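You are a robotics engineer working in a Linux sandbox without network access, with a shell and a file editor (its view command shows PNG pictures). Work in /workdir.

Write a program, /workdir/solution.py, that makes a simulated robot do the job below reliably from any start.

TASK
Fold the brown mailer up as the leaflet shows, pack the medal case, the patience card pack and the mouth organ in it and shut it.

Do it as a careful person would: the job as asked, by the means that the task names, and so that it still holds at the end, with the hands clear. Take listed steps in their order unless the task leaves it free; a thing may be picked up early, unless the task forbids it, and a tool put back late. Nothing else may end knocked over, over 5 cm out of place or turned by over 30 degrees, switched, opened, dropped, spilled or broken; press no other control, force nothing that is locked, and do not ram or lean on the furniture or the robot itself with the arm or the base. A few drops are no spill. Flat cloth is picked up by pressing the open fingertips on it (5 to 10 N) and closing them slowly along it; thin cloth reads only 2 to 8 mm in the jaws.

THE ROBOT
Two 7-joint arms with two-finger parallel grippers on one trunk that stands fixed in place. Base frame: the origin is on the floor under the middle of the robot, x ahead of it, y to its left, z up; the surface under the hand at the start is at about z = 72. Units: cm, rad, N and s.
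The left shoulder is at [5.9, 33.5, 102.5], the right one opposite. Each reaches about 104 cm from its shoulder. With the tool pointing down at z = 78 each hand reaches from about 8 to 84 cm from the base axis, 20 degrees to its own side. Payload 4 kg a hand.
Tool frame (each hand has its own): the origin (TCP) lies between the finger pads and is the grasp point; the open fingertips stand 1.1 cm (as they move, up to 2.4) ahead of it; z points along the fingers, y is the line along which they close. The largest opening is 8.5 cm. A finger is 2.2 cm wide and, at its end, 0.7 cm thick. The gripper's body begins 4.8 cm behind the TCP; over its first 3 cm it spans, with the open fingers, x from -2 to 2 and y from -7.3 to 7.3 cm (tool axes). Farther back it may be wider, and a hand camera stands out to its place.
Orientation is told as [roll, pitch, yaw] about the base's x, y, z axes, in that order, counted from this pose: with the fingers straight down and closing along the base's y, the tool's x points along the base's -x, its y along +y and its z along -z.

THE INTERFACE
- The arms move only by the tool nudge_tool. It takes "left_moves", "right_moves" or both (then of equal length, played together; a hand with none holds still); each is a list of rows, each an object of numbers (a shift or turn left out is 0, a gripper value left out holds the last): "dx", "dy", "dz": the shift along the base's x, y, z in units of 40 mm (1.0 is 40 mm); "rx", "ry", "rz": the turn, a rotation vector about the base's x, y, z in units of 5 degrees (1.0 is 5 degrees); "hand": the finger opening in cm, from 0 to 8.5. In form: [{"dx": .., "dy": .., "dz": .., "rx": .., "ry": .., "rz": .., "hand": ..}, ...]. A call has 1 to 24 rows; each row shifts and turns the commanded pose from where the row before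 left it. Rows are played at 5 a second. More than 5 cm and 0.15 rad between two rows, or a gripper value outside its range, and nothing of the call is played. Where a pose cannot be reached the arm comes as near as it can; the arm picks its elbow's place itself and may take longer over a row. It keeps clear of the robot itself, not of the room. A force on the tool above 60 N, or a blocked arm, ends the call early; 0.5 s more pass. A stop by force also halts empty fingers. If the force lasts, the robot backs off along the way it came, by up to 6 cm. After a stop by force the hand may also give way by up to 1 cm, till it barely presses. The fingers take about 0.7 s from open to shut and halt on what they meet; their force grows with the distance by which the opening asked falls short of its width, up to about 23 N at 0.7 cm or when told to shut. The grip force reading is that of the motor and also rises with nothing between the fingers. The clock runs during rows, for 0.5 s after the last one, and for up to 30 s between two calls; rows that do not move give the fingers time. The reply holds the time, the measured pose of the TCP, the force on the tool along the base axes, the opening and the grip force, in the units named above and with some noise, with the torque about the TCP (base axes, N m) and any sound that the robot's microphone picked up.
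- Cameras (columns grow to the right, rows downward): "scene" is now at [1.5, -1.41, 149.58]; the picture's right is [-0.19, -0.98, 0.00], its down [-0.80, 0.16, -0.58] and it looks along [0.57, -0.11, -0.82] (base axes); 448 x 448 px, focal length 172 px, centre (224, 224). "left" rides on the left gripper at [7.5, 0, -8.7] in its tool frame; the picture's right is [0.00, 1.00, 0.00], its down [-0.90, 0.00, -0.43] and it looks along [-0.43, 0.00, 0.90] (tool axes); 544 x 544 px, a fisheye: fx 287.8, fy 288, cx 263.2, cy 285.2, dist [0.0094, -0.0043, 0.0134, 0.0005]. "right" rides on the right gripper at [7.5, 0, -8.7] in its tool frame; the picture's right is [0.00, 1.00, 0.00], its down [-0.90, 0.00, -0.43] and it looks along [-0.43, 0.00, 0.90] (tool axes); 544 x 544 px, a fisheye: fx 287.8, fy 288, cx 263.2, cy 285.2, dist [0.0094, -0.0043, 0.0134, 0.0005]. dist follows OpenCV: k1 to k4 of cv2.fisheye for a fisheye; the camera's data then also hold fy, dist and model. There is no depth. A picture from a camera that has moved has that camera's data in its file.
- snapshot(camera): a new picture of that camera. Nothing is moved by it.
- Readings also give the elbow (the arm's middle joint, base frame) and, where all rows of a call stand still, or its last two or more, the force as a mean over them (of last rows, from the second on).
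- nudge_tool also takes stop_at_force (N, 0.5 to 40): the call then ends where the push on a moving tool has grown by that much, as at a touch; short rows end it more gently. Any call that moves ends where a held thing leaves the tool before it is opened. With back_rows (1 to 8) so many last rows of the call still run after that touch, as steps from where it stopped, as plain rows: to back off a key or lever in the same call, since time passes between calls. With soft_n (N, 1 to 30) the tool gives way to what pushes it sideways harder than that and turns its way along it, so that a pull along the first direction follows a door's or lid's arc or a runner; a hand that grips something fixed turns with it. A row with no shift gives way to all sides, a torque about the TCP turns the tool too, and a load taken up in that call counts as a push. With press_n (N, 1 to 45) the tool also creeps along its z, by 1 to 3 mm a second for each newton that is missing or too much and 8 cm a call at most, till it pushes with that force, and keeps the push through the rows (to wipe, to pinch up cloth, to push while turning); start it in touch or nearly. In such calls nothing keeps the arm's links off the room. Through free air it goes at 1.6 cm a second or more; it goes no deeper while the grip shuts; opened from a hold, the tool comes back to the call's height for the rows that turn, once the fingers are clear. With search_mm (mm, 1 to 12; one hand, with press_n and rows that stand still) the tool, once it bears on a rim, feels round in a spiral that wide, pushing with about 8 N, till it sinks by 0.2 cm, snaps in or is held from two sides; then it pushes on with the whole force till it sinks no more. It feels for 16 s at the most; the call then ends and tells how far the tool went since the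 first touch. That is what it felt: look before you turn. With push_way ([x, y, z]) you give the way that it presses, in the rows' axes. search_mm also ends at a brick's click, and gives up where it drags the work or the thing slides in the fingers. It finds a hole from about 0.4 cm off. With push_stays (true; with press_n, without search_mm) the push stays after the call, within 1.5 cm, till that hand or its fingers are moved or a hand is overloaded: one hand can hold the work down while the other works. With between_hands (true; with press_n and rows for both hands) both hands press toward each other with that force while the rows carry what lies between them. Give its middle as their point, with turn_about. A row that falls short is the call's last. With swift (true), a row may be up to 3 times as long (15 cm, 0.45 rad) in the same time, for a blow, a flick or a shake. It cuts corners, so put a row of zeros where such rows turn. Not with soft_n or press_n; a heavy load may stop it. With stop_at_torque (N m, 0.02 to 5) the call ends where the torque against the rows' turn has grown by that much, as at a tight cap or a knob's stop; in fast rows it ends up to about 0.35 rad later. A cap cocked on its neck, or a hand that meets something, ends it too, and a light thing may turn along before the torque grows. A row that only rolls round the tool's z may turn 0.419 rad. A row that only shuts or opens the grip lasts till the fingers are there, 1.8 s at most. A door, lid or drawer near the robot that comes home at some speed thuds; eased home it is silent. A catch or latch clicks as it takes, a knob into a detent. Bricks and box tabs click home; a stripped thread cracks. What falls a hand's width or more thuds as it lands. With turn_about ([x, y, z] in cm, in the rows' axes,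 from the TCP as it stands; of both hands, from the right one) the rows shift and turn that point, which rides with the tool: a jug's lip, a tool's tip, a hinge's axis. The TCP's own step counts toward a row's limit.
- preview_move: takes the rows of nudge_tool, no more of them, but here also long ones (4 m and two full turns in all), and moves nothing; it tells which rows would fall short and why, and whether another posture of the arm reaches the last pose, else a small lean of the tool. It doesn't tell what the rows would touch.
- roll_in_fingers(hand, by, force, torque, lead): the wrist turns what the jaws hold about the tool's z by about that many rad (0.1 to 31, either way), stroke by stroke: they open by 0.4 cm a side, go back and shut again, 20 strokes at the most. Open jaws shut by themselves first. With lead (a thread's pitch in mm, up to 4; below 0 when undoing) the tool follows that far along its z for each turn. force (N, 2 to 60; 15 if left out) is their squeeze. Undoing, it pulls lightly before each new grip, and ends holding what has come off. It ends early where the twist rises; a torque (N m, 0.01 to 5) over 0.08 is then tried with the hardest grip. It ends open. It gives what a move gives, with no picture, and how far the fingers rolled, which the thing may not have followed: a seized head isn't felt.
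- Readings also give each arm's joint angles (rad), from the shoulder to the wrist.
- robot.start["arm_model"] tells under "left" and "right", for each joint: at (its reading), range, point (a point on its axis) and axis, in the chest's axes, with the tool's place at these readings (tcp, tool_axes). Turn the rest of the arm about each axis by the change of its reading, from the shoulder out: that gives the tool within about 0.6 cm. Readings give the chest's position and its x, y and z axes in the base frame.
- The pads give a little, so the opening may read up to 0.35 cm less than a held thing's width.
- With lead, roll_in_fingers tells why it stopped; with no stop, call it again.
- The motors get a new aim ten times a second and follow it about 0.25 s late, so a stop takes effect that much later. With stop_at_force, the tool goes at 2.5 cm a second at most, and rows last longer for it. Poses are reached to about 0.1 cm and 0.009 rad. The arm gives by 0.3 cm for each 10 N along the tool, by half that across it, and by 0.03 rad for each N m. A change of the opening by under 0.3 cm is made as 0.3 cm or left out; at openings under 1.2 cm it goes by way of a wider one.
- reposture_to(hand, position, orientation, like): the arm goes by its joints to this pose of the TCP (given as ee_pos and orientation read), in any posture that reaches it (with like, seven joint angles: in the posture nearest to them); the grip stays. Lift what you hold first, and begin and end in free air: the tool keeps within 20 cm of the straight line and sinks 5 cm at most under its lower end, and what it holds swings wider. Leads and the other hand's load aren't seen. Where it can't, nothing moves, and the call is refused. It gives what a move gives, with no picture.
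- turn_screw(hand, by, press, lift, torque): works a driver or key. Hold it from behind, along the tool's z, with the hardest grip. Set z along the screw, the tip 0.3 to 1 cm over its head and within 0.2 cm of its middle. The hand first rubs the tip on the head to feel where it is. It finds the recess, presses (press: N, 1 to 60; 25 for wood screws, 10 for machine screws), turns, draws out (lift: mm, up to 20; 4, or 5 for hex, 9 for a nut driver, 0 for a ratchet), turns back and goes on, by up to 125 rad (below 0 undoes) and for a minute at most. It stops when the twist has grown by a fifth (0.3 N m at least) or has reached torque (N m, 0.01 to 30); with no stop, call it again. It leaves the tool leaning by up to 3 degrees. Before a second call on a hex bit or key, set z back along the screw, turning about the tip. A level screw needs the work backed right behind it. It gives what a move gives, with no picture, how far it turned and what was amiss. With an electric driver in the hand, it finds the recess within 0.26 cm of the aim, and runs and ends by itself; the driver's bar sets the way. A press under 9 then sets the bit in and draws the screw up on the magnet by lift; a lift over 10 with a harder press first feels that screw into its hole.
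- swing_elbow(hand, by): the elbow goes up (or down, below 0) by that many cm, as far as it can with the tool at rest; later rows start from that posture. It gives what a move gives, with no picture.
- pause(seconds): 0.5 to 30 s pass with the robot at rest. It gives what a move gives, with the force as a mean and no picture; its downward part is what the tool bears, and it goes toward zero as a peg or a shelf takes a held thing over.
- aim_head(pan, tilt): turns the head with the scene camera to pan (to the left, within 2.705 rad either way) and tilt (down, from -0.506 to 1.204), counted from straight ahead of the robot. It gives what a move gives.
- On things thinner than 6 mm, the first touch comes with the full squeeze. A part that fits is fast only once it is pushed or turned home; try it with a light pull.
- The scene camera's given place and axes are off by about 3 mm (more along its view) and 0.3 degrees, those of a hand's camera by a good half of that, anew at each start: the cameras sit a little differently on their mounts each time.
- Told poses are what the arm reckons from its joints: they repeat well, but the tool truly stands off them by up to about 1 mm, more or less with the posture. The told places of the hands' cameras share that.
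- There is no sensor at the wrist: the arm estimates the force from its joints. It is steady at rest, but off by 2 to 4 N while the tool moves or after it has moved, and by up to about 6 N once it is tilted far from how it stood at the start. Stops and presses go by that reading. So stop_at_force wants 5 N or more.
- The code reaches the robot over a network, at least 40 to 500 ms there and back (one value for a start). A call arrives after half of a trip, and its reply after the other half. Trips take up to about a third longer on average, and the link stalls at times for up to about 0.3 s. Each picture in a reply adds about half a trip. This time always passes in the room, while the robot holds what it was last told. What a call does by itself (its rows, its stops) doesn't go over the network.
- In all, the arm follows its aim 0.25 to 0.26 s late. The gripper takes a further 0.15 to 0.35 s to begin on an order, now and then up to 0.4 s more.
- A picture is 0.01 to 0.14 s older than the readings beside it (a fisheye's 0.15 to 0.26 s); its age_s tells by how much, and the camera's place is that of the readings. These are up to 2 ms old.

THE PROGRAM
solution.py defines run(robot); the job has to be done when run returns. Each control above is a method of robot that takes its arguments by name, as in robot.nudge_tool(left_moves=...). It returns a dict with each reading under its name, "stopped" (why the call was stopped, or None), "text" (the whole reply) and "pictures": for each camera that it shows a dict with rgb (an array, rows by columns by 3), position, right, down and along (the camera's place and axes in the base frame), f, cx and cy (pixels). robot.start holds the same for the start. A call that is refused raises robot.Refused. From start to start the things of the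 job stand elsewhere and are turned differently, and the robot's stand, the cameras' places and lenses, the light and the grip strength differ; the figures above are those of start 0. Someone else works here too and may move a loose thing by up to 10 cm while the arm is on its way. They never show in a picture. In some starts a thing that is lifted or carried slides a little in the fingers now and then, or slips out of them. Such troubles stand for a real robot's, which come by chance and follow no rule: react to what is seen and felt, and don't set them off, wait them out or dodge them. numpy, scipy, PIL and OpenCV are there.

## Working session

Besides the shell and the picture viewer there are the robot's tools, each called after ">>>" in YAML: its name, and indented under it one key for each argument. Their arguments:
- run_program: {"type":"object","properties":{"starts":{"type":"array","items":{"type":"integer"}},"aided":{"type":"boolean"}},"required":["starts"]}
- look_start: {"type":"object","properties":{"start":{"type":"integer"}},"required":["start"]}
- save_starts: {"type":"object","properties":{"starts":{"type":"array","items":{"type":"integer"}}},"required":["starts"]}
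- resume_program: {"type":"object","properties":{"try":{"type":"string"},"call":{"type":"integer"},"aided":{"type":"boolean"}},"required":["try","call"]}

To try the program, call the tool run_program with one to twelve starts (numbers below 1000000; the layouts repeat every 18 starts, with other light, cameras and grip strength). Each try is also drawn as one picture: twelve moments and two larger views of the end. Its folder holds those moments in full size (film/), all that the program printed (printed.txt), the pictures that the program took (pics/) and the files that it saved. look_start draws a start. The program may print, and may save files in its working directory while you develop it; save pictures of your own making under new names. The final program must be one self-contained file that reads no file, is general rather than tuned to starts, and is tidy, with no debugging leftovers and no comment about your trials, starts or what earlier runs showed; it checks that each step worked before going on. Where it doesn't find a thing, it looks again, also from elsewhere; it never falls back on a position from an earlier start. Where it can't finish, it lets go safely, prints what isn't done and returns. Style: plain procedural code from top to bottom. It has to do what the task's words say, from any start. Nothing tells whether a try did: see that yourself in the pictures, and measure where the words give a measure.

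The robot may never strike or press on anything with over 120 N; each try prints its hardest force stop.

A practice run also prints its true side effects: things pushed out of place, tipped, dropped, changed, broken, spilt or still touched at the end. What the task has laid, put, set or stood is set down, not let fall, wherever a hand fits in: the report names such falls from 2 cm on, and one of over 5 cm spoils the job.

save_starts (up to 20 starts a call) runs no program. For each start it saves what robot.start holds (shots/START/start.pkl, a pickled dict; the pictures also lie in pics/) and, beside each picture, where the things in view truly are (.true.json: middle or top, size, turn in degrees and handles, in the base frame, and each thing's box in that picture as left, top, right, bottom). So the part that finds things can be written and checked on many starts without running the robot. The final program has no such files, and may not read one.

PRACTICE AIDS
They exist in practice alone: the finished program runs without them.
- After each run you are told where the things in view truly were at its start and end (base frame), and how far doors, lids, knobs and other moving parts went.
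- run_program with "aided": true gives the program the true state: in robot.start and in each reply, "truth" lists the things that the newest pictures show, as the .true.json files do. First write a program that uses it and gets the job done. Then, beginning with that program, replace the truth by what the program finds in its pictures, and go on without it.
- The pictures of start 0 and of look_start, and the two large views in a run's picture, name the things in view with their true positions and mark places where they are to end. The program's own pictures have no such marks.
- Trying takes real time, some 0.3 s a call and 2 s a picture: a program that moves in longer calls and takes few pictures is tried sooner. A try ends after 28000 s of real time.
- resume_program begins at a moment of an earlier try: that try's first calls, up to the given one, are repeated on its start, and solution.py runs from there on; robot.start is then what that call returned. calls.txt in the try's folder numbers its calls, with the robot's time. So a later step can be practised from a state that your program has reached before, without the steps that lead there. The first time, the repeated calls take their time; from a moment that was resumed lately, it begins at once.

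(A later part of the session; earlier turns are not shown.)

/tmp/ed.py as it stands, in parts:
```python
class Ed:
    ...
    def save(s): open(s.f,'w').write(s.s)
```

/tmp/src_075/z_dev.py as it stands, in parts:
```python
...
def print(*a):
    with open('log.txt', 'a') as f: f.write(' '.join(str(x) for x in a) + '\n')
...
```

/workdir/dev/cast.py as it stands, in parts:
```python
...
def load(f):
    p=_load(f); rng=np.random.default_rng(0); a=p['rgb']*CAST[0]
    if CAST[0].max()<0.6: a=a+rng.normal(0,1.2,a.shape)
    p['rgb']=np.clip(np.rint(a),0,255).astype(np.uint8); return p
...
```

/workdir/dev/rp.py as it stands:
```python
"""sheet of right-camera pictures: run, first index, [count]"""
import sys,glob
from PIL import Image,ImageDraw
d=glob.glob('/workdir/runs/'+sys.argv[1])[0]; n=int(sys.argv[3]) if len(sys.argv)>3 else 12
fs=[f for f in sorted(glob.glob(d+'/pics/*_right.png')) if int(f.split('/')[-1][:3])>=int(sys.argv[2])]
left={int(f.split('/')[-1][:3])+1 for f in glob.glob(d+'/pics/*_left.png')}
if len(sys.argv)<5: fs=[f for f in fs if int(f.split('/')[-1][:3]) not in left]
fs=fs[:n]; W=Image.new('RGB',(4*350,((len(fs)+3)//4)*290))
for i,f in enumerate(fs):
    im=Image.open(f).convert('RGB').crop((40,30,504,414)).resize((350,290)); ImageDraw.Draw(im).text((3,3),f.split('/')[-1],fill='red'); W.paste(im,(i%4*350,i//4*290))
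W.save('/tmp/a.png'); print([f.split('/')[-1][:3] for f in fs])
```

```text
truly, at the start (base frame, cm): brown mailer middle [62.5, 30.2, 72.1], turned -104.0 degrees; medal case middle [65.9, -10.9, 74.0], turned 66.0 degrees; brown mailer inside top [62.9, 30.1, 72.3], turned -104.0 degrees; patience card pack middle [75.0, -14.7, 74.0], turned 52.0 degrees; mouth organ middle [83.2, -19.6, 74.1], turned 68.0 degrees; brown mailer right front ear middle [50.5, 20.6, 72.1], turned to -0.0 degrees (shut 90.0, open 0.0); brown mailer front wall middle [53.3, 32.4, 72.1], turned to 0.0 degrees (shut 90.0, open 0.0); brown mailer right outer wall middle [59.4, 17.0, 72.1], turned to -0.0 degrees (shut 90.0, open 0.0); brown mailer right wall top middle [58.4, 13.2, 72.1], turned to 0.0 degrees (shut 90.0, open 0.0); brown mailer right inner wall middle [57.5, 9.4, 72.1], turned to 0.0 degrees (shut 90.0, open 0.0); brown mailer left front ear middle [56.2, 44.2, 72.1], turned to -0.0 degrees (shut 90.0, open 0.0); brown mailer right back ear middle [68.9, 16.2, 72.1], turned to 0.0 degrees (shut 90.0, open 0.0); brown mailer back wall middle [71.8, 27.9, 72.1], turned to -0.0 degrees (shut 90.0, open 0.0); brown mailer left outer wall middle [65.7, 43.3, 72.1], turned to -0.0 degrees (shut 90.0, open 0.0); brown mailer left wall top middle [66.6, 47.2, 72.1], turned to 0.0 degrees (shut 90.0, open 0.0); brown mailer left back ear middle [74.5, 39.8, 72.1], turned to 0.0 degrees (shut 90.0, open 0.0)
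truly, at the end (base frame, cm): brown mailer left wall top middle [48.0, 29.5, 79.5], turned to 88.0 degrees (shut 90.0, open 0.0); brown mailer left outer wall middle [48.0, 29.8, 75.8], turned to 89.6 degrees (shut 90.0, open 0.0); brown mailer left lid wing middle [48.2, 28.5, 76.5], turned to 94.0 degrees (shut 90.0, open 0.0); brown mailer lid middle [48.1, 20.0, 79.3], turned to 90.9 degrees (shut 90.0, open 0.0); brown mailer front wall middle [42.1, 19.9, 75.8], turned to 89.3 degrees (shut 90.0, open 0.0); brown mailer back wall middle [53.9, 20.0, 75.8], turned to 91.0 degrees (shut 90.0, open 0.0); brown mailer right wall top middle [48.1, 10.4, 79.5], turned to 83.6 degrees (shut 90.0, open 0.0); brown mailer right inner wall middle [48.1, 10.8, 75.9], turned to 95.8 degrees (shut 90.0, open 0.0); brown mailer right outer wall middle [48.1, 10.1, 75.8], turned to 89.7 degrees (shut 90.0, open 0.0); yellow job board middle [74.8, -15.1, 72.6], turned 62.0 degrees
truly, parts that move: brown mailer right front ear turns from 90 (shut) to 0 (open) degrees: -0 at the start, -60.5 to 150.9 on the way, 89.5 at the end; brown mailer front wall turns from 90 (shut) to 0 (open) degrees: 0 at the start, 0 to 155.9 on the way, 89.3 at the end; brown mailer right outer wall turns from 90 (shut) to 0 (open) degrees: -0 at the start, -0 to 89.9 on the way, 89.7 at the end; brown mailer right wall top turns from 90 (shut) to 0 (open) degrees: 0 at the start, 0 to 98.3 on the way, 83.6 at the end; brown mailer right inner wall turns from 90 (shut) to 0 (open) degrees: 0 at the start, 0 to 104.3 on the way, 95.8 at the end; brown mailer left front ear turns from 90 (shut) to 0 (open) degrees: -0 at the start, -60.5 to 145.9 on the way, 89.5 at the end; brown mailer right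 back ear turns from 90 (shut) to 0 (open) degrees: 0 at the start, -0.3 to 147.2 on the way, 89.5 at the end; brown mailer back wall turns from 90 (shut) to 0 (open) degrees: -0 at the start, -0 to 134.5 on the way, 91 at the end
The mailer is folded, packed and shut.

start 82: the program ran to its end; ended at 713 s after 302 calls; force stops 0; side effects: none; picture: runs/080_start82/film.png
truly, at the start (base frame, cm): brown mailer middle [57.8, 9.6, 72.1], turned -71.0 degrees; medal case middle [61.2, -31.9, 74.0], turned 115.0 degrees; brown mailer inside top [58.2, 9.7, 72.3], turned -71.0 degrees; patience card pack middle [70.1, -27.6, 74.0], turned 101.0 degrees; mouth organ middle [79.1, -24.7, 74.1], turned 117.0 degrees; brown mailer left front ear middle [45.0, 18.0, 72.1], turned to -0.0 degrees (shut 90.0, open 0.0); yellow job board middle [70.2, -28.1, 72.6], turned 111.0 degrees; brown mailer front wall middle [48.8, 6.5, 72.1], turned to 0.0 degrees (shut 90.0, open 0.0); brown mailer left outer wall middle [53.5, 22.4, 72.1], turned to -0.0 degrees (shut 90.0, open 0.0); brown mailer left wall top middle [52.2, 26.1, 72.1], turned to 0.0 degrees (shut 90.0, open 0.0); brown mailer left inner wall middle [50.9, 29.8, 72.1], turned to 0.0 degrees (shut 90.0, open 0.0); brown mailer right front ear middle [52.9, -5.0, 72.1], turned to -0.0 degrees (shut 90.0, open 0.0); brown mailer right inner wall middle [64.8, -10.7, 72.1], turned to 0.0 degrees (shut 90.0, open 0.0); brown mailer left back ear middle [62.8, 24.1, 72.1], turned to 0.0 degrees (shut 90.0, open 0.0); brown mailer back wall middle [66.9, 12.7, 72.1], turned to -0.0 degrees (shut 90.0, open 0.0); brown mailer right wall top middle [63.5, -7.0, 72.1], turned to 0.0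 degrees (shut 90.0, open 0.0)
truly, at the end (base frame, cm): brown mailer left wall top middle [49.1, 29.7, 79.4], turned to 91.0 degrees (shut 90.0, open 0.0); brown mailer left outer wall middle [49.1, 30.0, 75.8], turned to 89.6 degrees (shut 90.0, open 0.0); brown mailer left lid wing middle [49.2, 28.7, 76.5], turned to 93.3 degrees (shut 90.0, open 0.0); brown mailer lid middle [48.9, 20.2, 79.2], turned to 91.3 degrees (shut 90.0, open 0.0); brown mailer front wall middle [43.0, 20.3, 75.8], turned to 89.3 degrees (shut 90.0, open 0.0); brown mailer back wall middle [54.7, 20.0, 75.8], turned to 91.0 degrees (shut 90.0, open 0.0); brown mailer right wall top middle [48.7, 10.7, 79.5], turned to 85.9 degrees (shut 90.0, open 0.0); brown mailer right inner wall middle [48.7, 11.0, 75.9], turned to 93.5 degrees (shut 90.0, open 0.0); brown mailer right outer wall middle [48.7, 10.3, 75.8], turned to 89.6 degrees (shut 90.0, open 0.0); yellow job board middle [70.2, -28.1, 72.6], turned 111.0 degrees
truly, parts that move: brown mailer left front ear turns from 90 (shut) to 0 (open) degrees: -0 at the start, -65 to 147.8 on the way, 89.5 at the end; brown mailer front wall turns from 90 (shut) to 0 (open) degrees: 0 at the start, 0 to 157.3 on the way, 89.3 at the end; brown mailer left outer wall turns from 90 (shut) to 0 (open) degrees: -0 at the start, -0.1 to 90.3 on the way, 89.6 at the end; brown mailer left wall top turns from 90 (shut) to 0 (open) degrees: 0 at the start, 0 to 98.4 on the way, 91 at the end; brown mailer left inner wall turns from 90 (shut) to 0 (open) degrees: 0 at the start, 0 to 110.1 on the way, 88.5 at the end; brown mailer right front ear turns from 90 (shut) to 0 (open) degrees: -0 at the start, -65 to 143.8 on the way, 89.5 at the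 end; brown mailer right inner wall turns from 90 (shut) to 0 (open) degrees: 0 at the start, 0 to 109.7 on the way, 93.5 at the end; brown mailer left back ear turns from 90 (shut) to 0 (open) degrees: 0 at the start, -0.4 to 143.6 on the way, 89.5 at the end
The mailer is folded, packed and shut.

start 83: the program ran to its end; ended at 674 s after 294 calls; force stops 0; side effects: none; picture: runs/080_start83/film.png
truly, at the start (base frame, cm): brown mailer middle [59.6, 22.3, 72.1], turned -76.0 degrees; medal case middle [50.8, -24.0, 74.0], turned 66.0 degrees; brown mailer inside top [60.0, 22.4, 72.3], turned -76.0 degrees; patience card pack middle [59.8, -27.9, 74.0], turned 52.0 degrees; mouth organ middle [68.0, -32.8, 74.1], turned 68.0 degrees; yellow job board middle [59.6, -28.3, 72.6], turned 62.0 degrees; brown mailer right front ear middle [53.4, 8.3, 72.1], turned to -0.0 degrees (shut 90.0, open 0.0); brown mailer front wall middle [50.4, 20.0, 72.1], turned to 0.0 degrees (shut 90.0, open 0.0); brown mailer right outer wall middle [62.9, 9.2, 72.1], turned to -0.0 degrees (shut 90.0, open 0.0); brown mailer right wall top middle [63.9, 5.4, 72.1], turned to 0.0 degrees (shut 90.0, open 0.0); brown mailer right inner wall middle [64.8, 1.6, 72.1], turned to 0.0 degrees (shut 90.0, open 0.0); brown mailer left front ear middle [47.5, 31.8, 72.1], turned to -0.0 degrees (shut 90.0, open 0.0); brown mailer right back ear middle [71.7, 12.8, 72.1], turned to 0.0 degrees (shut 90.0, open 0.0); brown mailer back wall middle [68.9, 24.6, 72.1], turned to -0.0 degrees (shut 90.0, open 0.0); brown mailer left outer wall middle [56.3, 35.4, 72.1], turned to -0.0 degrees (shut 90.0, open 0.0); brown mailer left wall top middle [55.3,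 39.3, 72.1], turned to 0.0 degrees (shut 90.0, open 0.0)
truly, at the end (base frame, cm): brown mailer left wall top middle [48.4, 29.7, 79.5], turned to 86.9 degrees (shut 90.0, open 0.0); brown mailer left outer wall middle [48.4, 30.0, 75.8], turned to 89.6 degrees (shut 90.0, open 0.0); brown mailer left lid wing middle [48.6, 28.7, 76.5], turned to 94.6 degrees (shut 90.0, open 0.0); brown mailer lid middle [48.4, 20.2, 79.2], turned to 91.3 degrees (shut 90.0, open 0.0); brown mailer front wall middle [42.4, 20.2, 75.8], turned to 89.3 degrees (shut 90.0, open 0.0); brown mailer back wall middle [54.2, 20.2, 75.8], turned to 91.0 degrees (shut 90.0, open 0.0); brown mailer right wall top middle [48.4, 10.7, 79.5], turned to 88.4 degrees (shut 90.0, open 0.0); brown mailer right inner wall middle [48.4, 11.0, 75.9], turned to 91.0 degrees (shut 90.0, open 0.0); brown mailer right outer wall middle [48.3, 10.3, 75.8], turned to 89.6 degrees (shut 90.0, open 0.0); yellow job board middle [59.6, -28.3, 72.6], turned 62.0 degrees
truly, parts that move: brown mailer right front ear turns from 90 (shut) to 0 (open) degrees: -0 at the start, -65.6 to 149.3 on the way, 89.5 at the end; brown mailer front wall turns from 90 (shut) to 0 (open) degrees: 0 at the start, 0 to 157.5 on the way, 89.3 at the end; brown mailer right outer wall turns from 90 (shut) to 0 (open) degrees: -0 at the start, -0 to 90.2 on the way, 89.6 at the end; brown mailer right wall top turns from 90 (shut) to 0 (open) degrees: 0 at the start, 0 to 98.9 on the way, 88.4 at the end; brown mailer right inner wall turns from 90 (shut) to 0 (open) degrees: 0 at the start, 0 to 110.7 on the way, 91 at the end; brown mailer left front ear turns from 90 (shut) to 0 (open) degrees: -0 at the start, -65.6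 to 145.2 on the way, 89.5 at the end; brown mailer right back ear turns from 90 (shut) to 0 (open) degrees: 0 at the start, -0.4 to 149.3 on the way, 89.5 at the end; brown mailer back wall turns from 90 (shut) to 0 (open) degrees: -0 at the start, -0 to 134.4 on the way, 91 at the end
The mailer is folded, packed and shut.

start 84: the program ran to its end; ended at 584 s after 294 calls; force stops 0; side effects: none; picture: runs/080_start84/film.png
truly, at the start (base frame, cm): brown mailer middle [60.1, 23.2, 72.1], turned -67.0 degrees; medal case middle [62.0, -8.2, 74.0], turned -1.0 degrees; brown mailer inside top [60.4, 23.4, 72.3], turned -67.0 degrees; patience card pack middle [62.1, -18.0, 74.0], turned -15.0 degrees; mouth organ middle [60.9, -27.5, 74.1], turned 1.0 degrees; brown mailer left front ear middle [46.6, 30.6, 72.1], turned to -0.0 degrees (shut 90.0, open 0.0); brown mailer front wall middle [51.3, 19.4, 72.1], turned to 0.0 degrees (shut 90.0, open 0.0); brown mailer left outer wall middle [54.7, 35.6, 72.1], turned to -0.0 degrees (shut 90.0, open 0.0); brown mailer left wall top middle [53.1, 39.2, 72.1], turned to 0.0 degrees (shut 90.0, open 0.0); yellow job board middle [61.6, -18.0, 72.6], turned -5.0 degrees; brown mailer left inner wall middle [51.6, 42.8, 72.1], turned to 0.0 degrees (shut 90.0, open 0.0); brown mailer left back ear middle [63.9, 38.1, 72.1], turned to 0.0 degrees (shut 90.0, open 0.0); brown mailer right front ear middle [56.3, 8.3, 72.1], turned to -0.0 degrees (shut 90.0, open 0.0); brown mailer back wall middle [68.8, 27.0, 72.1], turned to -0.0 degrees (shut 90.0, open 0.0); brown mailer right outer wall middle [65.4, 10.8, 72.1], turned to -0.0 degrees (shut 90.0, open 0.0); brown mailer right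 wall top middle [67.0, 7.2, 72.1], turned to 0.0 degrees (shut 90.0, open 0.0)
truly, at the end (base frame, cm): brown mailer left wall top middle [49.4, 30.0, 79.5], turned to 89.2 degrees (shut 90.0, open 0.0); brown mailer left outer wall middle [49.4, 30.3, 75.8], turned to 89.6 degrees (shut 90.0, open 0.0); brown mailer left lid wing middle [49.6, 29.0, 76.5], turned to 93.9 degrees (shut 90.0, open 0.0); brown mailer lid middle [49.7, 20.4, 79.2], turned to 91.3 degrees (shut 90.0, open 0.0); brown mailer front wall middle [43.7, 20.3, 75.8], turned to 89.3 degrees (shut 90.0, open 0.0); brown mailer back wall middle [55.5, 20.6, 75.8], turned to 91.0 degrees (shut 90.0, open 0.0); brown mailer right wall top middle [50.0, 10.9, 79.5], turned to 86.4 degrees (shut 90.0, open 0.0); brown mailer right inner wall middle [50.0, 11.3, 75.9], turned to 93.1 degrees (shut 90.0, open 0.0); brown mailer right outer wall middle [50.0, 10.6, 75.8], turned to 89.6 degrees (shut 90.0, open 0.0); yellow job board middle [61.6, -18.0, 72.6], turned -5.0 degrees
truly, parts that move: brown mailer left front ear turns from 90 (shut) to 0 (open) degrees: -0 at the start, -58.1 to 148.1 on the way, 89.5 at the end; brown mailer front wall turns from 90 (shut) to 0 (open) degrees: 0 at the start, 0 to 155.2 on the way, 89.3 at the end; brown mailer left outer wall turns from 90 (shut) to 0 (open) degrees: -0 at the start, -0.1 to 90.3 on the way, 89.6 at the end; brown mailer left wall top turns from 90 (shut) to 0 (open) degrees: 0 at the start, 0 to 99 on the way, 89.2 at the end; brown mailer left inner wall turns from 90 (shut) to 0 (open) degrees: 0 at the start, 0 to 107.6 on the way, 90.3 at the end; brown mailer left back ear turns from 90 (shut) to 0 (open) degrees: 0 at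 the start, -0.3 to 142.8 on the way, 89.5 at the end; brown mailer right front ear turns from 90 (shut) to 0 (open) degrees: -0 at the start, -58.1 to 145.7 on the way, 89.5 at the end; brown mailer back wall turns from 90 (shut) to 0 (open) degrees: -0 at the start, -0 to 134.3 on the way, 91 at the end
The mailer is folded, packed and shut.

start 85: the program ran to its end; ended at 705 s after 303 calls; force stops 0; side effects: none; picture: runs/080_start85/film.png
truly, at the start (base frame, cm): brown mailer middle [62.0, 27.9, 72.1], turned -90.0 degrees; medal case middle [68.6, -22.4, 74.0], turned -147.0 degrees; brown mailer inside top [62.4, 27.9, 72.3], turned -90.0 degrees; patience card pack middle [63.1, -14.2, 74.0], turned -161.0 degrees; mouth organ middle [59.0, -5.7, 74.1], turned -145.0 degrees; brown mailer left front ear middle [52.6, 40.1, 72.1], turned to -0.0 degrees (shut 90.0, open 0.0); brown mailer front wall middle [52.5, 27.9, 72.1], turned to 0.0 degrees (shut 90.0, open 0.0); brown mailer left outer wall middle [62.1, 41.4, 72.1], turned to -0.0 degrees (shut 90.0, open 0.0); brown mailer left wall top middle [62.1, 45.4, 72.1], turned to 0.0 degrees (shut 90.0, open 0.0); brown mailer left inner wall middle [62.1, 49.3, 72.1], turned to 0.0 degrees (shut 90.0, open 0.0); brown mailer right front ear middle [52.6, 15.8, 72.1], turned to -0.0 degrees (shut 90.0, open 0.0); brown mailer left back ear middle [71.5, 40.0, 72.1], turned to 0.0 degrees (shut 90.0, open 0.0); brown mailer back wall middle [71.6, 27.9, 72.1], turned to -0.0 degrees (shut 90.0, open 0.0); yellow job board middle [63.6, -14.0, 72.6], turned -151.0 degrees; brown mailer right outer wall middle [62.0, 14.4, 72.1], turned to -0.0 degrees (shut 90.0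, open 0.0); brown mailer right inner wall middle [62.0, 6.5, 72.1], turned to 0.0 degrees (shut 90.0, open 0.0)
truly, at the end (base frame, cm): brown mailer left wall top middle [48.0, 29.5, 79.5], turned to 87.6 degrees (shut 90.0, open 0.0); brown mailer left outer wall middle [48.0, 29.8, 75.8], turned to 89.6 degrees (shut 90.0, open 0.0); brown mailer lid middle [48.1, 19.9, 79.2], turned to 91.1 degrees (shut 90.0, open 0.0); brown mailer front wall middle [42.2, 19.9, 75.8], turned to 89.3 degrees (shut 90.0, open 0.0); brown mailer back wall middle [53.9, 20.0, 75.8], turned to 91.0 degrees (shut 90.0, open 0.0); brown mailer right wall top middle [48.2, 10.4, 79.5], turned to 83.3 degrees (shut 90.0, open 0.0); brown mailer right inner wall middle [48.2, 10.8, 75.9], turned to 96.1 degrees (shut 90.0, open 0.0); brown mailer right outer wall middle [48.2, 10.1, 75.8], turned to 89.7 degrees (shut 90.0, open 0.0); yellow job board middle [63.6, -14.0, 72.6], turned -151.0 degrees
truly, parts that move: brown mailer left front ear turns from 90 (shut) to 0 (open) degrees: -0 at the start, -56.7 to 144.2 on the way, 89.5 at the end; brown mailer front wall turns from 90 (shut) to 0 (open) degrees: 0 at the start, 0 to 154.8 on the way, 89.3 at the end; brown mailer left outer wall turns from 90 (shut) to 0 (open) degrees: -0 at the start, -0.1 to 89.9 on the way, 89.6 at the end; brown mailer left wall top turns from 90 (shut) to 0 (open) degrees: 0 at the start, 0 to 98.2 on the way, 87.6 at the end; brown mailer left inner wall turns from 90 (shut) to 0 (open) degrees: 0 at the start, 0 to 108.5 on the way, 91.8 at the end; brown mailer right front ear turns from 90 (shut) to 0 (open) degrees: -0 at the start, -56.7 to 151.8 on the way, 89.5 at the end; brown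 mailer left back ear turns from 90 (shut) to 0 (open) degrees: 0 at the start, -0.3 to 139.5 on the way, 89.5 at the end; brown mailer back wall turns from 90 (shut) to 0 (open) degrees: -0 at the start, -0 to 134.3 on the way, 91 at the end
The mailer is folded, packed and shut.

start 86: the program ran to its end; ended at 639 s after 303 calls; force stops 0; side effects: none; picture: runs/080_start86/film.png
truly, at the start (base frame, cm): brown mailer middle [56.9, 26.2, 72.1], turned -123.0 degrees; medal case middle [73.8, -26.6, 74.0], turned -91.0 degrees; brown mailer inside top [57.3, 26.0, 72.3], turned -123.0 degrees; patience card pack middle [63.9, -26.5, 74.0], turned -105.0 degrees; mouth organ middle [54.5, -25.1, 74.1], turned -89.0 degrees; brown mailer right front ear middle [42.5, 21.0, 72.1], turned to -0.0 degrees (shut 90.0, open 0.0); brown mailer front wall middle [48.9, 31.3, 72.1], turned to 0.0 degrees (shut 90.0, open 0.0); brown mailer right outer wall middle [49.7, 14.8, 72.1], turned to -0.0 degrees (shut 90.0, open 0.0); brown mailer right wall top middle [47.5, 11.4, 72.1], turned to 0.0 degrees (shut 90.0, open 0.0); brown mailer right inner wall middle [45.4, 8.1, 72.1], turned to 0.0 degrees (shut 90.0, open 0.0); brown mailer right back ear middle [58.3, 10.9, 72.1], turned to 0.0 degrees (shut 90.0, open 0.0); brown mailer back wall middle [65.0, 21.0, 72.1], turned to -0.0 degrees (shut 90.0, open 0.0); brown mailer left front ear middle [55.5, 41.5, 72.1], turned to -0.0 degrees (shut 90.0, open 0.0); brown mailer left outer wall middle [64.2, 37.6, 72.1], turned to -0.0 degrees (shut 90.0, open 0.0); yellow job board middle [64.0, -26.0, 72.6], turned -95.0 degrees; brown mailer left back ear middle [71.4, 31.3, 72.1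], turned to 0.0 degrees (shut 90.0, open 0.0)
truly, at the end (base frame, cm): brown mailer left wall top middle [48.8, 29.6, 79.5], turned to 87.7 degrees (shut 90.0, open 0.0); brown mailer left outer wall middle [48.8, 30.0, 75.8], turned to 89.6 degrees (shut 90.0, open 0.0); brown mailer lid middle [48.7, 20.1, 79.2], turned to 91.1 degrees (shut 90.0, open 0.0); brown mailer front wall middle [42.7, 20.2, 75.8], turned to 89.3 degrees (shut 90.0, open 0.0); brown mailer right wall top middle [48.5, 10.6, 79.5], turned to 84.7 degrees (shut 90.0, open 0.0); brown mailer right inner wall middle [48.5, 11.0, 75.9], turned to 94.7 degrees (shut 90.0, open 0.0); brown mailer right outer wall middle [48.5, 10.2, 75.8], turned to 89.6 degrees (shut 90.0, open 0.0); yellow job board middle [64.0, -26.0, 72.6], turned -95.0 degrees
truly, parts that move: brown mailer right front ear turns from 90 (shut) to 0 (open) degrees: -0 at the start, -60.7 to 147.9 on the way, 89.5 at the end; brown mailer front wall turns from 90 (shut) to 0 (open) degrees: 0 at the start, 0 to 156 on the way, 89.3 at the end; brown mailer right outer wall turns from 90 (shut) to 0 (open) degrees: -0 at the start, -0 to 90.1 on the way, 89.6 at the end; brown mailer right wall top turns from 90 (shut) to 0 (open) degrees: 0 at the start, 0 to 99 on the way, 84.7 at the end; brown mailer right inner wall turns from 90 (shut) to 0 (open) degrees: 0 at the start, 0 to 109.9 on the way, 94.7 at the end; brown mailer right back ear turns from 90 (shut) to 0 (open) degrees: 0 at the start, -0.4 to 132.3 on the way, 89.5 at the end; brown mailer back wall turns from 90 (shut) to 0 (open) degrees: -0 at the start, -0 to 134.4 on the way, 91 at the end; brown mailer left front ear turns from 90 (shut) to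 0 (open) degrees: -0 at the start, -60.7 to 147.1 on the way, 89.5 at the end
The mailer is folded, packed and shut.

start 87: the program ran to its end; ended at 700 s after 326 calls; force stops 0; side effects: none; picture: runs/080_start87/film.png
truly, at the start (base frame, cm): brown mailer middle [60.6, 25.7, 72.1], turned -106.0 degrees; medal case middle [55.4, -21.7, 74.0], turned 125.0 degrees; brown mailer inside top [61.0, 25.6, 72.3], turned -106.0 degrees; patience card pack middle [63.3, -15.9, 74.0], turned 111.0 degrees; mouth organ middle [71.7, -11.4, 74.1], turned 127.0 degrees; brown mailer front wall middle [51.5, 28.3, 72.1], turned to 0.0 degrees (shut 90.0, open 0.0); brown mailer right front ear middle [48.3, 16.6, 72.1], turned to -0.0 degrees (shut 90.0, open 0.0); yellow job board middle [63.6, -16.3, 72.6], turned 121.0 degrees; brown mailer right outer wall middle [57.0, 12.7, 72.1], turned to -0.0 degrees (shut 90.0, open 0.0); brown mailer left front ear middle [54.8, 40.0, 72.1], turned to -0.0 degrees (shut 90.0, open 0.0); brown mailer right wall top middle [55.9, 8.9, 72.1], turned to 0.0 degrees (shut 90.0, open 0.0); brown mailer right inner wall middle [54.9, 5.1, 72.1], turned to 0.0 degrees (shut 90.0, open 0.0); brown mailer left outer wall middle [64.3, 38.7, 72.1], turned to -0.0 degrees (shut 90.0, open 0.0); brown mailer back wall middle [69.8, 23.2, 72.1], turned to -0.0 degrees (shut 90.0, open 0.0); brown mailer right back ear middle [66.4, 11.5, 72.1], turned to 0.0 degrees (shut 90.0, open 0.0); brown mailer left wall top middle [65.4, 42.6, 72.1], turned to 0.0 degrees (shut 90.0, open 0.0)
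truly, at the end (base frame, cm): brown mailer left wall top middle [48.9, 29.6, 79.5], turned to 88.8 degrees (shut 90.0, open 0.0); brown mailer left outer wall middle [48.9, 29.9, 75.8], turned to 89.6 degrees (shut 90.0, open 0.0); brown mailer left lid wing middle [49.0, 28.5, 76.5], turned to 95.4 degrees (shut 90.0, open 0.0); brown mailer lid middle [48.8, 20.0, 79.2], turned to 91.3 degrees (shut 90.0, open 0.0); brown mailer front wall middle [42.9, 20.1, 75.8], turned to 89.3 degrees (shut 90.0, open 0.0); brown mailer right wall top middle [48.7, 10.5, 79.5], turned to 87.1 degrees (shut 90.0, open 0.0); brown mailer right inner wall middle [48.7, 10.9, 75.9], turned to 92.3 degrees (shut 90.0, open 0.0); brown mailer right outer wall middle [48.7, 10.2, 75.8], turned to 89.6 degrees (shut 90.0, open 0.0); yellow job board middle [63.6, -16.3, 72.6], turned 121.0 degrees
truly, parts that move: brown mailer front wall turns from 90 (shut) to 0 (open) degrees: 0 at the start, 0 to 155.1 on the way, 89.3 at the end; brown mailer right front ear turns from 90 (shut) to 0 (open) degrees: -0 at the start, -57.9 to 147 on the way, 89.5 at the end; brown mailer right outer wall turns from 90 (shut) to 0 (open) degrees: -0 at the start, -0 to 90.3 on the way, 89.6 at the end; brown mailer left front ear turns from 90 (shut) to 0 (open) degrees: -0 at the start, -57.9 to 146.9 on the way, 89.5 at the end; brown mailer right wall top turns from 90 (shut) to 0 (open) degrees: 0 at the start, 0 to 99.6 on the way, 87.1 at the end; brown mailer right inner wall turns from 90 (shut) to 0 (open) degrees: 0 at the start, 0 to 106.3 on the way, 92.3 at the end; brown mailer left outer wall turns from 90 (shut) to 0 (open) degrees: -0 at the start, -0.1 to 90.3 on the way, 89.6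 at the end; brown mailer back wall turns from 90 (shut) to 0 (open) degrees: -0 at the start, -0 to 134.5 on the way, 91 at the end
Try 1 failed: the patience card pack has slipped from the fingers.
The mailer is folded, packed and shut.

start 88: the program ran to its end; ended at 777 s after 302 calls; force stops 0; side effects: none; picture: runs/080_start88/film.png
truly, at the start (base frame, cm): brown mailer middle [62.6, 30.6, 72.1], turned -43.0 degrees; medal case middle [74.5, -9.0, 74.0], turned -104.0 degrees; brown mailer inside top [62.9, 30.8, 72.3], turned -43.0 degrees; patience card pack middle [64.9, -6.8, 74.0], turned -118.0 degrees; mouth organ middle [56.0, -3.4, 74.1], turned -102.0 degrees; yellow job board middle [65.1, -6.3, 72.6], turned -108.0 degrees; brown mailer left front ear middle [47.3, 32.1, 72.1], turned to -0.0 degrees (shut 90.0, open 0.0); brown mailer left outer wall middle [52.8, 39.8, 72.1], turned to -0.0 degrees (shut 90.0, open 0.0); brown mailer left wall top middle [49.9, 42.6, 72.1], turned to 0.0 degrees (shut 90.0, open 0.0); brown mailer left inner wall middle [47.0, 45.3, 72.1], turned to 0.0 degrees (shut 90.0, open 0.0); brown mailer front wall middle [56.0, 23.6, 72.1], turned to 0.0 degrees (shut 90.0, open 0.0); brown mailer right front ear middle [64.9, 15.4, 72.1], turned to -0.0 degrees (shut 90.0, open 0.0); brown mailer left back ear middle [60.2, 45.7, 72.1], turned to 0.0 degrees (shut 90.0, open 0.0); brown mailer back wall middle [69.2, 37.5, 72.1], turned to -0.0 degrees (shut 90.0, open 0.0); brown mailer right inner wall middle [78.1, 15.8, 72.1], turned to 0.0 degrees (shut 90.0, open 0.0); brown mailer right wall top middle [75.3, 18.5, 72.1], turned to 0.0 degrees (shut 90.0, open 0.0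)
truly, at the end (base frame, cm): brown mailer middle [48.7, 20.4, 72.1], turned -90.0 degrees; brown mailer left wall top middle [48.6, 29.9, 79.5], turned to 87.1 degrees (shut 90.0, open 0.0); brown mailer left outer wall middle [48.6, 30.2, 75.8], turned to 89.6 degrees (shut 90.0, open 0.0); brown mailer left lid wing middle [48.8, 28.9, 76.5], turned to 92.7 degrees (shut 90.0, open 0.0); brown mailer lid middle [48.7, 20.4, 79.2], turned to 91.2 degrees (shut 90.0, open 0.0); brown mailer front wall middle [42.8, 20.3, 75.8], turned to 89.3 degrees (shut 90.0, open 0.0); brown mailer back wall middle [54.6, 20.4, 75.8], turned to 91.0 degrees (shut 90.0, open 0.0); brown mailer right wall top middle [48.8, 10.9, 79.5], turned to 85.8 degrees (shut 90.0, open 0.0); brown mailer right inner wall middle [48.8, 11.2, 75.9], turned to 93.6 degrees (shut 90.0, open 0.0); brown mailer right outer wall middle [48.8, 10.5, 75.8], turned to 89.6 degrees (shut 90.0, open 0.0); yellow job board middle [65.1, -6.3, 72.6], turned -108.0 degrees
truly, parts that move: brown mailer left front ear turns from 90 (shut) to 0 (open) degrees: -0 at the start, -62.6 to 146.3 on the way, 89.5 at the end; brown mailer left outer wall turns from 90 (shut) to 0 (open) degrees: -0 at the start, -0.1 to 90.2 on the way, 89.6 at the end; brown mailer left wall top turns from 90 (shut) to 0 (open) degrees: 0 at the start, 0 to 99.3 on the way, 87.1 at the end; brown mailer left inner wall turns from 90 (shut) to 0 (open) degrees: 0 at the start, 0 to 110.5 on the way, 92.3 at the end; brown mailer front wall turns from 90 (shut) to 0 (open) degrees: 0 at the start, 0 to 156.5 on the way, 89.3 at the end; brown mailer right front ear turns from 90 (shut) to 0 (open) degrees: -0 at the start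, -62.6 to 150.5 on the way, 89.5 at the end; brown mailer left back ear turns from 90 (shut) to 0 (open) degrees: 0 at the start, -0.3 to 142.7 on the way, 89.5 at the end; brown mailer back wall turns from 90 (shut) to 0 (open) degrees: -0 at the start, -0 to 134.3 on the way, 91 at the end
The mailer is folded, packed and shut.

start 89: the program ran to its end; ended at 623 s after 294 calls; force stops 0; side effects: none; picture: runs/080_start89/film.png
truly, at the start (base frame, cm): brown mailer middle [57.9, 20.6, 72.1], turned -71.0 degrees; medal case middle [74.9, -20.5, 74.0], turned -98.0 degrees; brown mailer inside top [58.3, 20.7, 72.3], turned -71.0 degrees; patience card pack middle [65.1, -19.4, 74.0], turned -112.0 degrees; mouth organ middle [55.9, -17.0, 74.1], turned -96.0 degrees; brown mailer front wall middle [48.9, 17.5, 72.1], turned to 0.0 degrees (shut 90.0, open 0.0); brown mailer left front ear middle [45.1, 29.1, 72.1], turned to -0.0 degrees (shut 90.0, open 0.0); brown mailer left outer wall middle [53.6, 33.4, 72.1], turned to -0.0 degrees (shut 90.0, open 0.0); yellow job board middle [65.2, -18.9, 72.6], turned -102.0 degrees; brown mailer right front ear middle [52.9, 6.1, 72.1], turned to -0.0 degrees (shut 90.0, open 0.0); brown mailer left wall top middle [52.3, 37.1, 72.1], turned to 0.0 degrees (shut 90.0, open 0.0); brown mailer back wall middle [67.0, 23.6, 72.1], turned to -0.0 degrees (shut 90.0, open 0.0); brown mailer right outer wall middle [62.2, 7.8, 72.1], turned to -0.0 degrees (shut 90.0, open 0.0); brown mailer left back ear middle [63.0, 35.1, 72.1], turned to 0.0 degrees (shut 90.0, open 0.0); brown mailer left inner wall middle [51.1, 40.9, 72.1], turned to 0.0 degrees (shut 90.0, open 0.0); brown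 mailer right wall top middle [63.5, 4.0, 72.1], turned to 0.0 degrees (shut 90.0, open 0.0)
truly, at the end (base frame, cm): brown mailer left wall top middle [48.8, 29.7, 79.5], turned to 87.4 degrees (shut 90.0, open 0.0); brown mailer left outer wall middle [48.8, 30.0, 75.8], turned to 89.6 degrees (shut 90.0, open 0.0); brown mailer left lid wing middle [48.9, 28.7, 76.5], turned to 94.2 degrees (shut 90.0, open 0.0); brown mailer lid middle [48.9, 20.2, 79.2], turned to 91.3 degrees (shut 90.0, open 0.0); brown mailer front wall middle [42.9, 20.1, 75.8], turned to 89.3 degrees (shut 90.0, open 0.0); brown mailer right wall top middle [48.9, 10.7, 79.5], turned to 86.5 degrees (shut 90.0, open 0.0); brown mailer right inner wall middle [48.9, 11.0, 75.9], turned to 93.0 degrees (shut 90.0, open 0.0); brown mailer right outer wall middle [49.0, 10.3, 75.8], turned to 89.6 degrees (shut 90.0, open 0.0); yellow job board middle [65.2, -18.9, 72.6], turned -102.0 degrees
truly, parts that move: brown mailer front wall turns from 90 (shut) to 0 (open) degrees: 0 at the start, 0 to 158.1 on the way, 89.3 at the end; brown mailer left front ear turns from 90 (shut) to 0 (open) degrees: -0 at the start, -68 to 145.9 on the way, 89.5 at the end; brown mailer left outer wall turns from 90 (shut) to 0 (open) degrees: -0 at the start, -0.1 to 90 on the way, 89.6 at the end; brown mailer right front ear turns from 90 (shut) to 0 (open) degrees: -0 at the start, -68 to 148.8 on the way, 89.5 at the end; brown mailer left wall top turns from 90 (shut) to 0 (open) degrees: 0 at the start, 0 to 98.2 on the way, 87.4 at the end; brown mailer back wall turns from 90 (shut) to 0 (open) degrees: -0 at the start, -0 to 134.6 on the way, 91 at the end; brown mailer right outer wall turns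 from 90 (shut) to 0 (open) degrees: -0 at the start, -0 to 90 on the way, 89.6 at the end; brown mailer left back ear turns from 90 (shut) to 0 (open) degrees: 0 at the start, -0.6 to 142.2 on the way, 89.5 at the end
The mailer is folded, packed and shut.
```

```bash
cd /workdir; python3 dev/verify.py 080; python3 - <<'E'
from PIL import Image
a=Image.open('/tmp/in_080.png'); a=a.resize((1050,788),Image.LANCZOS); a.save('/tmp/in_080.png')
b=Image.open('/tmp/end_080.png'); b=b.resize((1050,976),Image.LANCZOS); b.save('/tmp/end_080.png')
import glob,json,os
for d in sorted(glob.glob('runs/080_*')):
    fs=sorted(glob.glob(d+'/pics/*_right.json')); s=''
    for f in fs:
        n=int(f[-14:-11]); j=json.load(open(f)); p=j['position']
        if os.path.exists(f'{d}/pics/{n-1:03d}_left.json') or n==0: continue
        s+=' |V' if p[2]>108 else f' ({p[0]:.0f},{p[1]:.0f})' if p[2]>92.5 else '.'
    print(d[9:],s)
E
```

```text
start2002  |V (65,-15). |V (66,-17) |V (65,-15).. |V (71,-23).. |V (76,-31)..
start2037  |V (67,-8).. |V (77,-13).. |V (83,-17)..
start2068  |V (75,-6).. |V (66,-4).. |V (57,-1)..
start2075  |V (69,-35).. |V (76,-29).. |V (83,-24)..
start82  |V (62,-34).. |V (70,-25).. |V (79,-28)..
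start83  |V (52,-21).. |V (61,-26).. |V (69,-30)..
start84  |V (65,-8).. |V (65,-19).. |V (64,-28)..
start85  |V (71,-21).. |V (66,-13).. |V (61,-4).. (49,0)
start86 . |V (74,-24).. |V (65,-24).. |V (54,-23).. (50,0)
start87  |V (57,-24).. |V (64,-18).. |V (54,-10).. |V (73,-13)..
start88  |V (75,-6).. |V (66,-4).. |V (57,-1)..
start89  |V (75,-18).. |V (66,-17).. |V (56,-14)..
```

View /tmp/in_080.png

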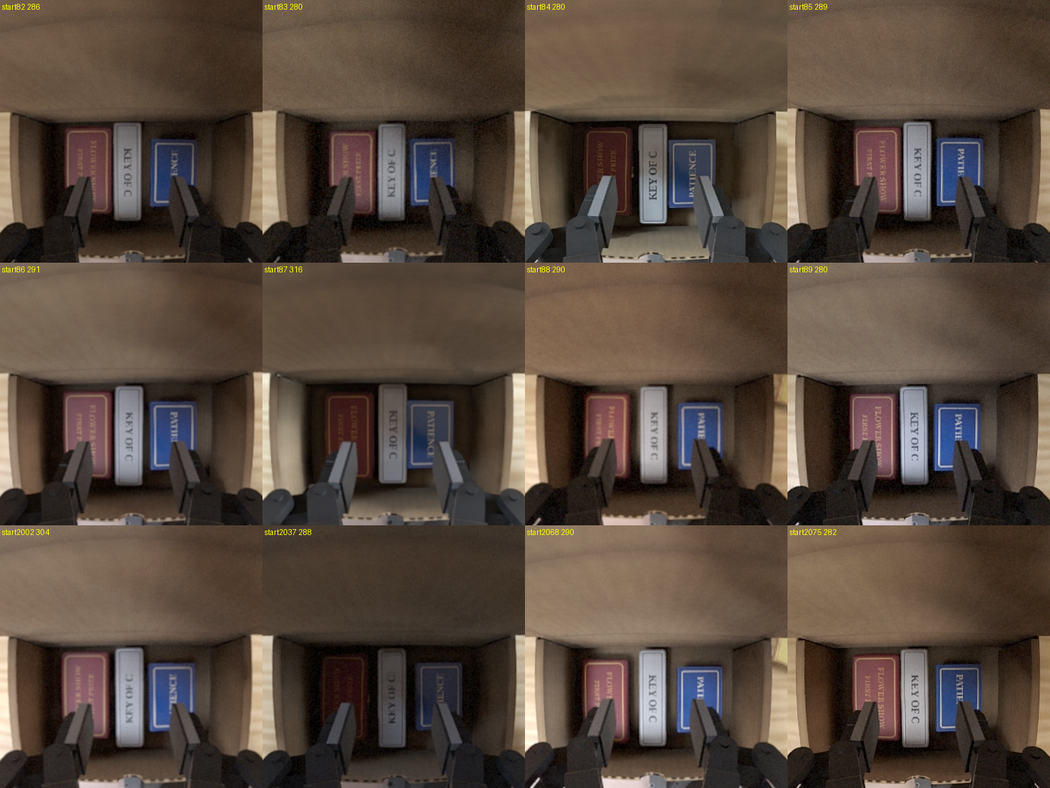

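View /tmp/end_080.png

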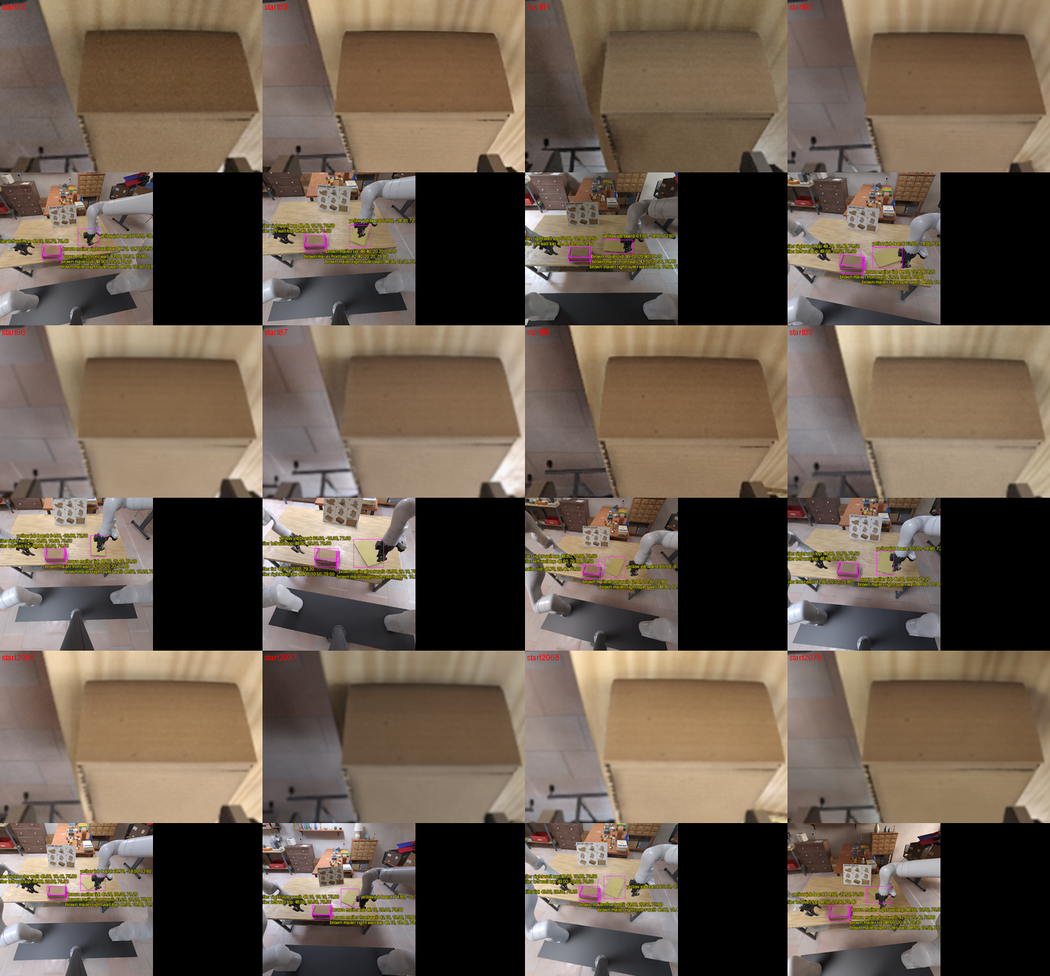

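```bash
cd /workdir; python3 dev/rp.py 080_start2002 185 8; python3 - <<'E'
from PIL import Image
a=Image.open('/tmp/a.png'); a.resize((1120,464),Image.LANCZOS).save('/tmp/a.png')
E
sed -n 186,212p runs/080_start2002/calls.txt | tr '\n' ';'
```

```text
['188', '191', '194', '199', '202', '209', '213', '216']
186 490.5 s nudge_tool;187 493.1 s nudge_tool;188 495.6 s nudge_tool;189 497.1 s pause;190 497.6 s snapshot;191 498.4 s snapshot;192 501.6 s nudge_tool;193 503.1 s pause;194 503.7 s snapshot;195 504.4 s snapshot;196 510.6 s nudge_tool;197 516.1 s nudge_tool;198 517.8 s nudge_tool;199 519.6 s nudge_tool;200 521.2 s nudge_tool;201 522.6 s pause;202 523.1 s snapshot;203 523.9 s snapshot;204 530.2 s nudge_tool;205 533.0 s nudge_tool;206 534.5 s pause;207 535.0 s snapshot;208 538.0 s nudge_tool;209 539.5 s pause;210 540.1 s snapshot;211 543.7 s nudge_tool;212 545.2 s pause;
```

View /tmp/a.png

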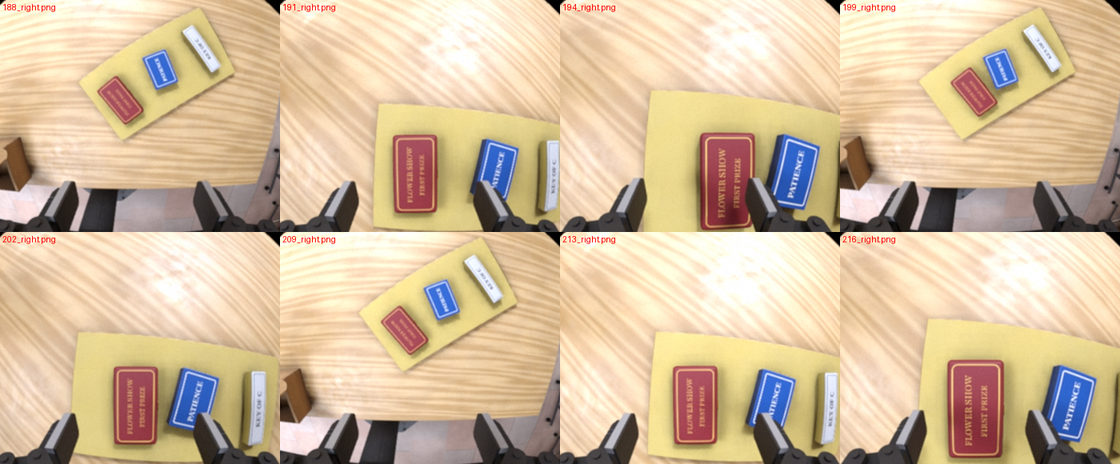

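```bash
cd /workdir; ls -t pics | head -60 | tr '\n' ' '; ls pics | grep -i leaf; ls dev
```

```text
s.png dry.png tops.png grip.png a3.png a2.png a1.png leaf.png all_scene.png leaf.png
cam.py
camstat.py
cast.py
cset.py
dry.py
dry2.py
dry3.py
evalm.py
final_065.py
final_070.py
final_075.py
final_076.py
lib0.py
lib1.py
looks.py
model.py
reg.py
rp.py
sheet.py
steps1.py
steps2.py
top.py
verify.py
vis.py
vt.py
```

```bash
cd /workdir; python3 -c "
from PIL import Image
a=Image.open('pics/leaf.png'); print(a.size); a.thumbnail((900,900)); a.save('/tmp/a.png')"
```

```text
(1400, 1067)
```

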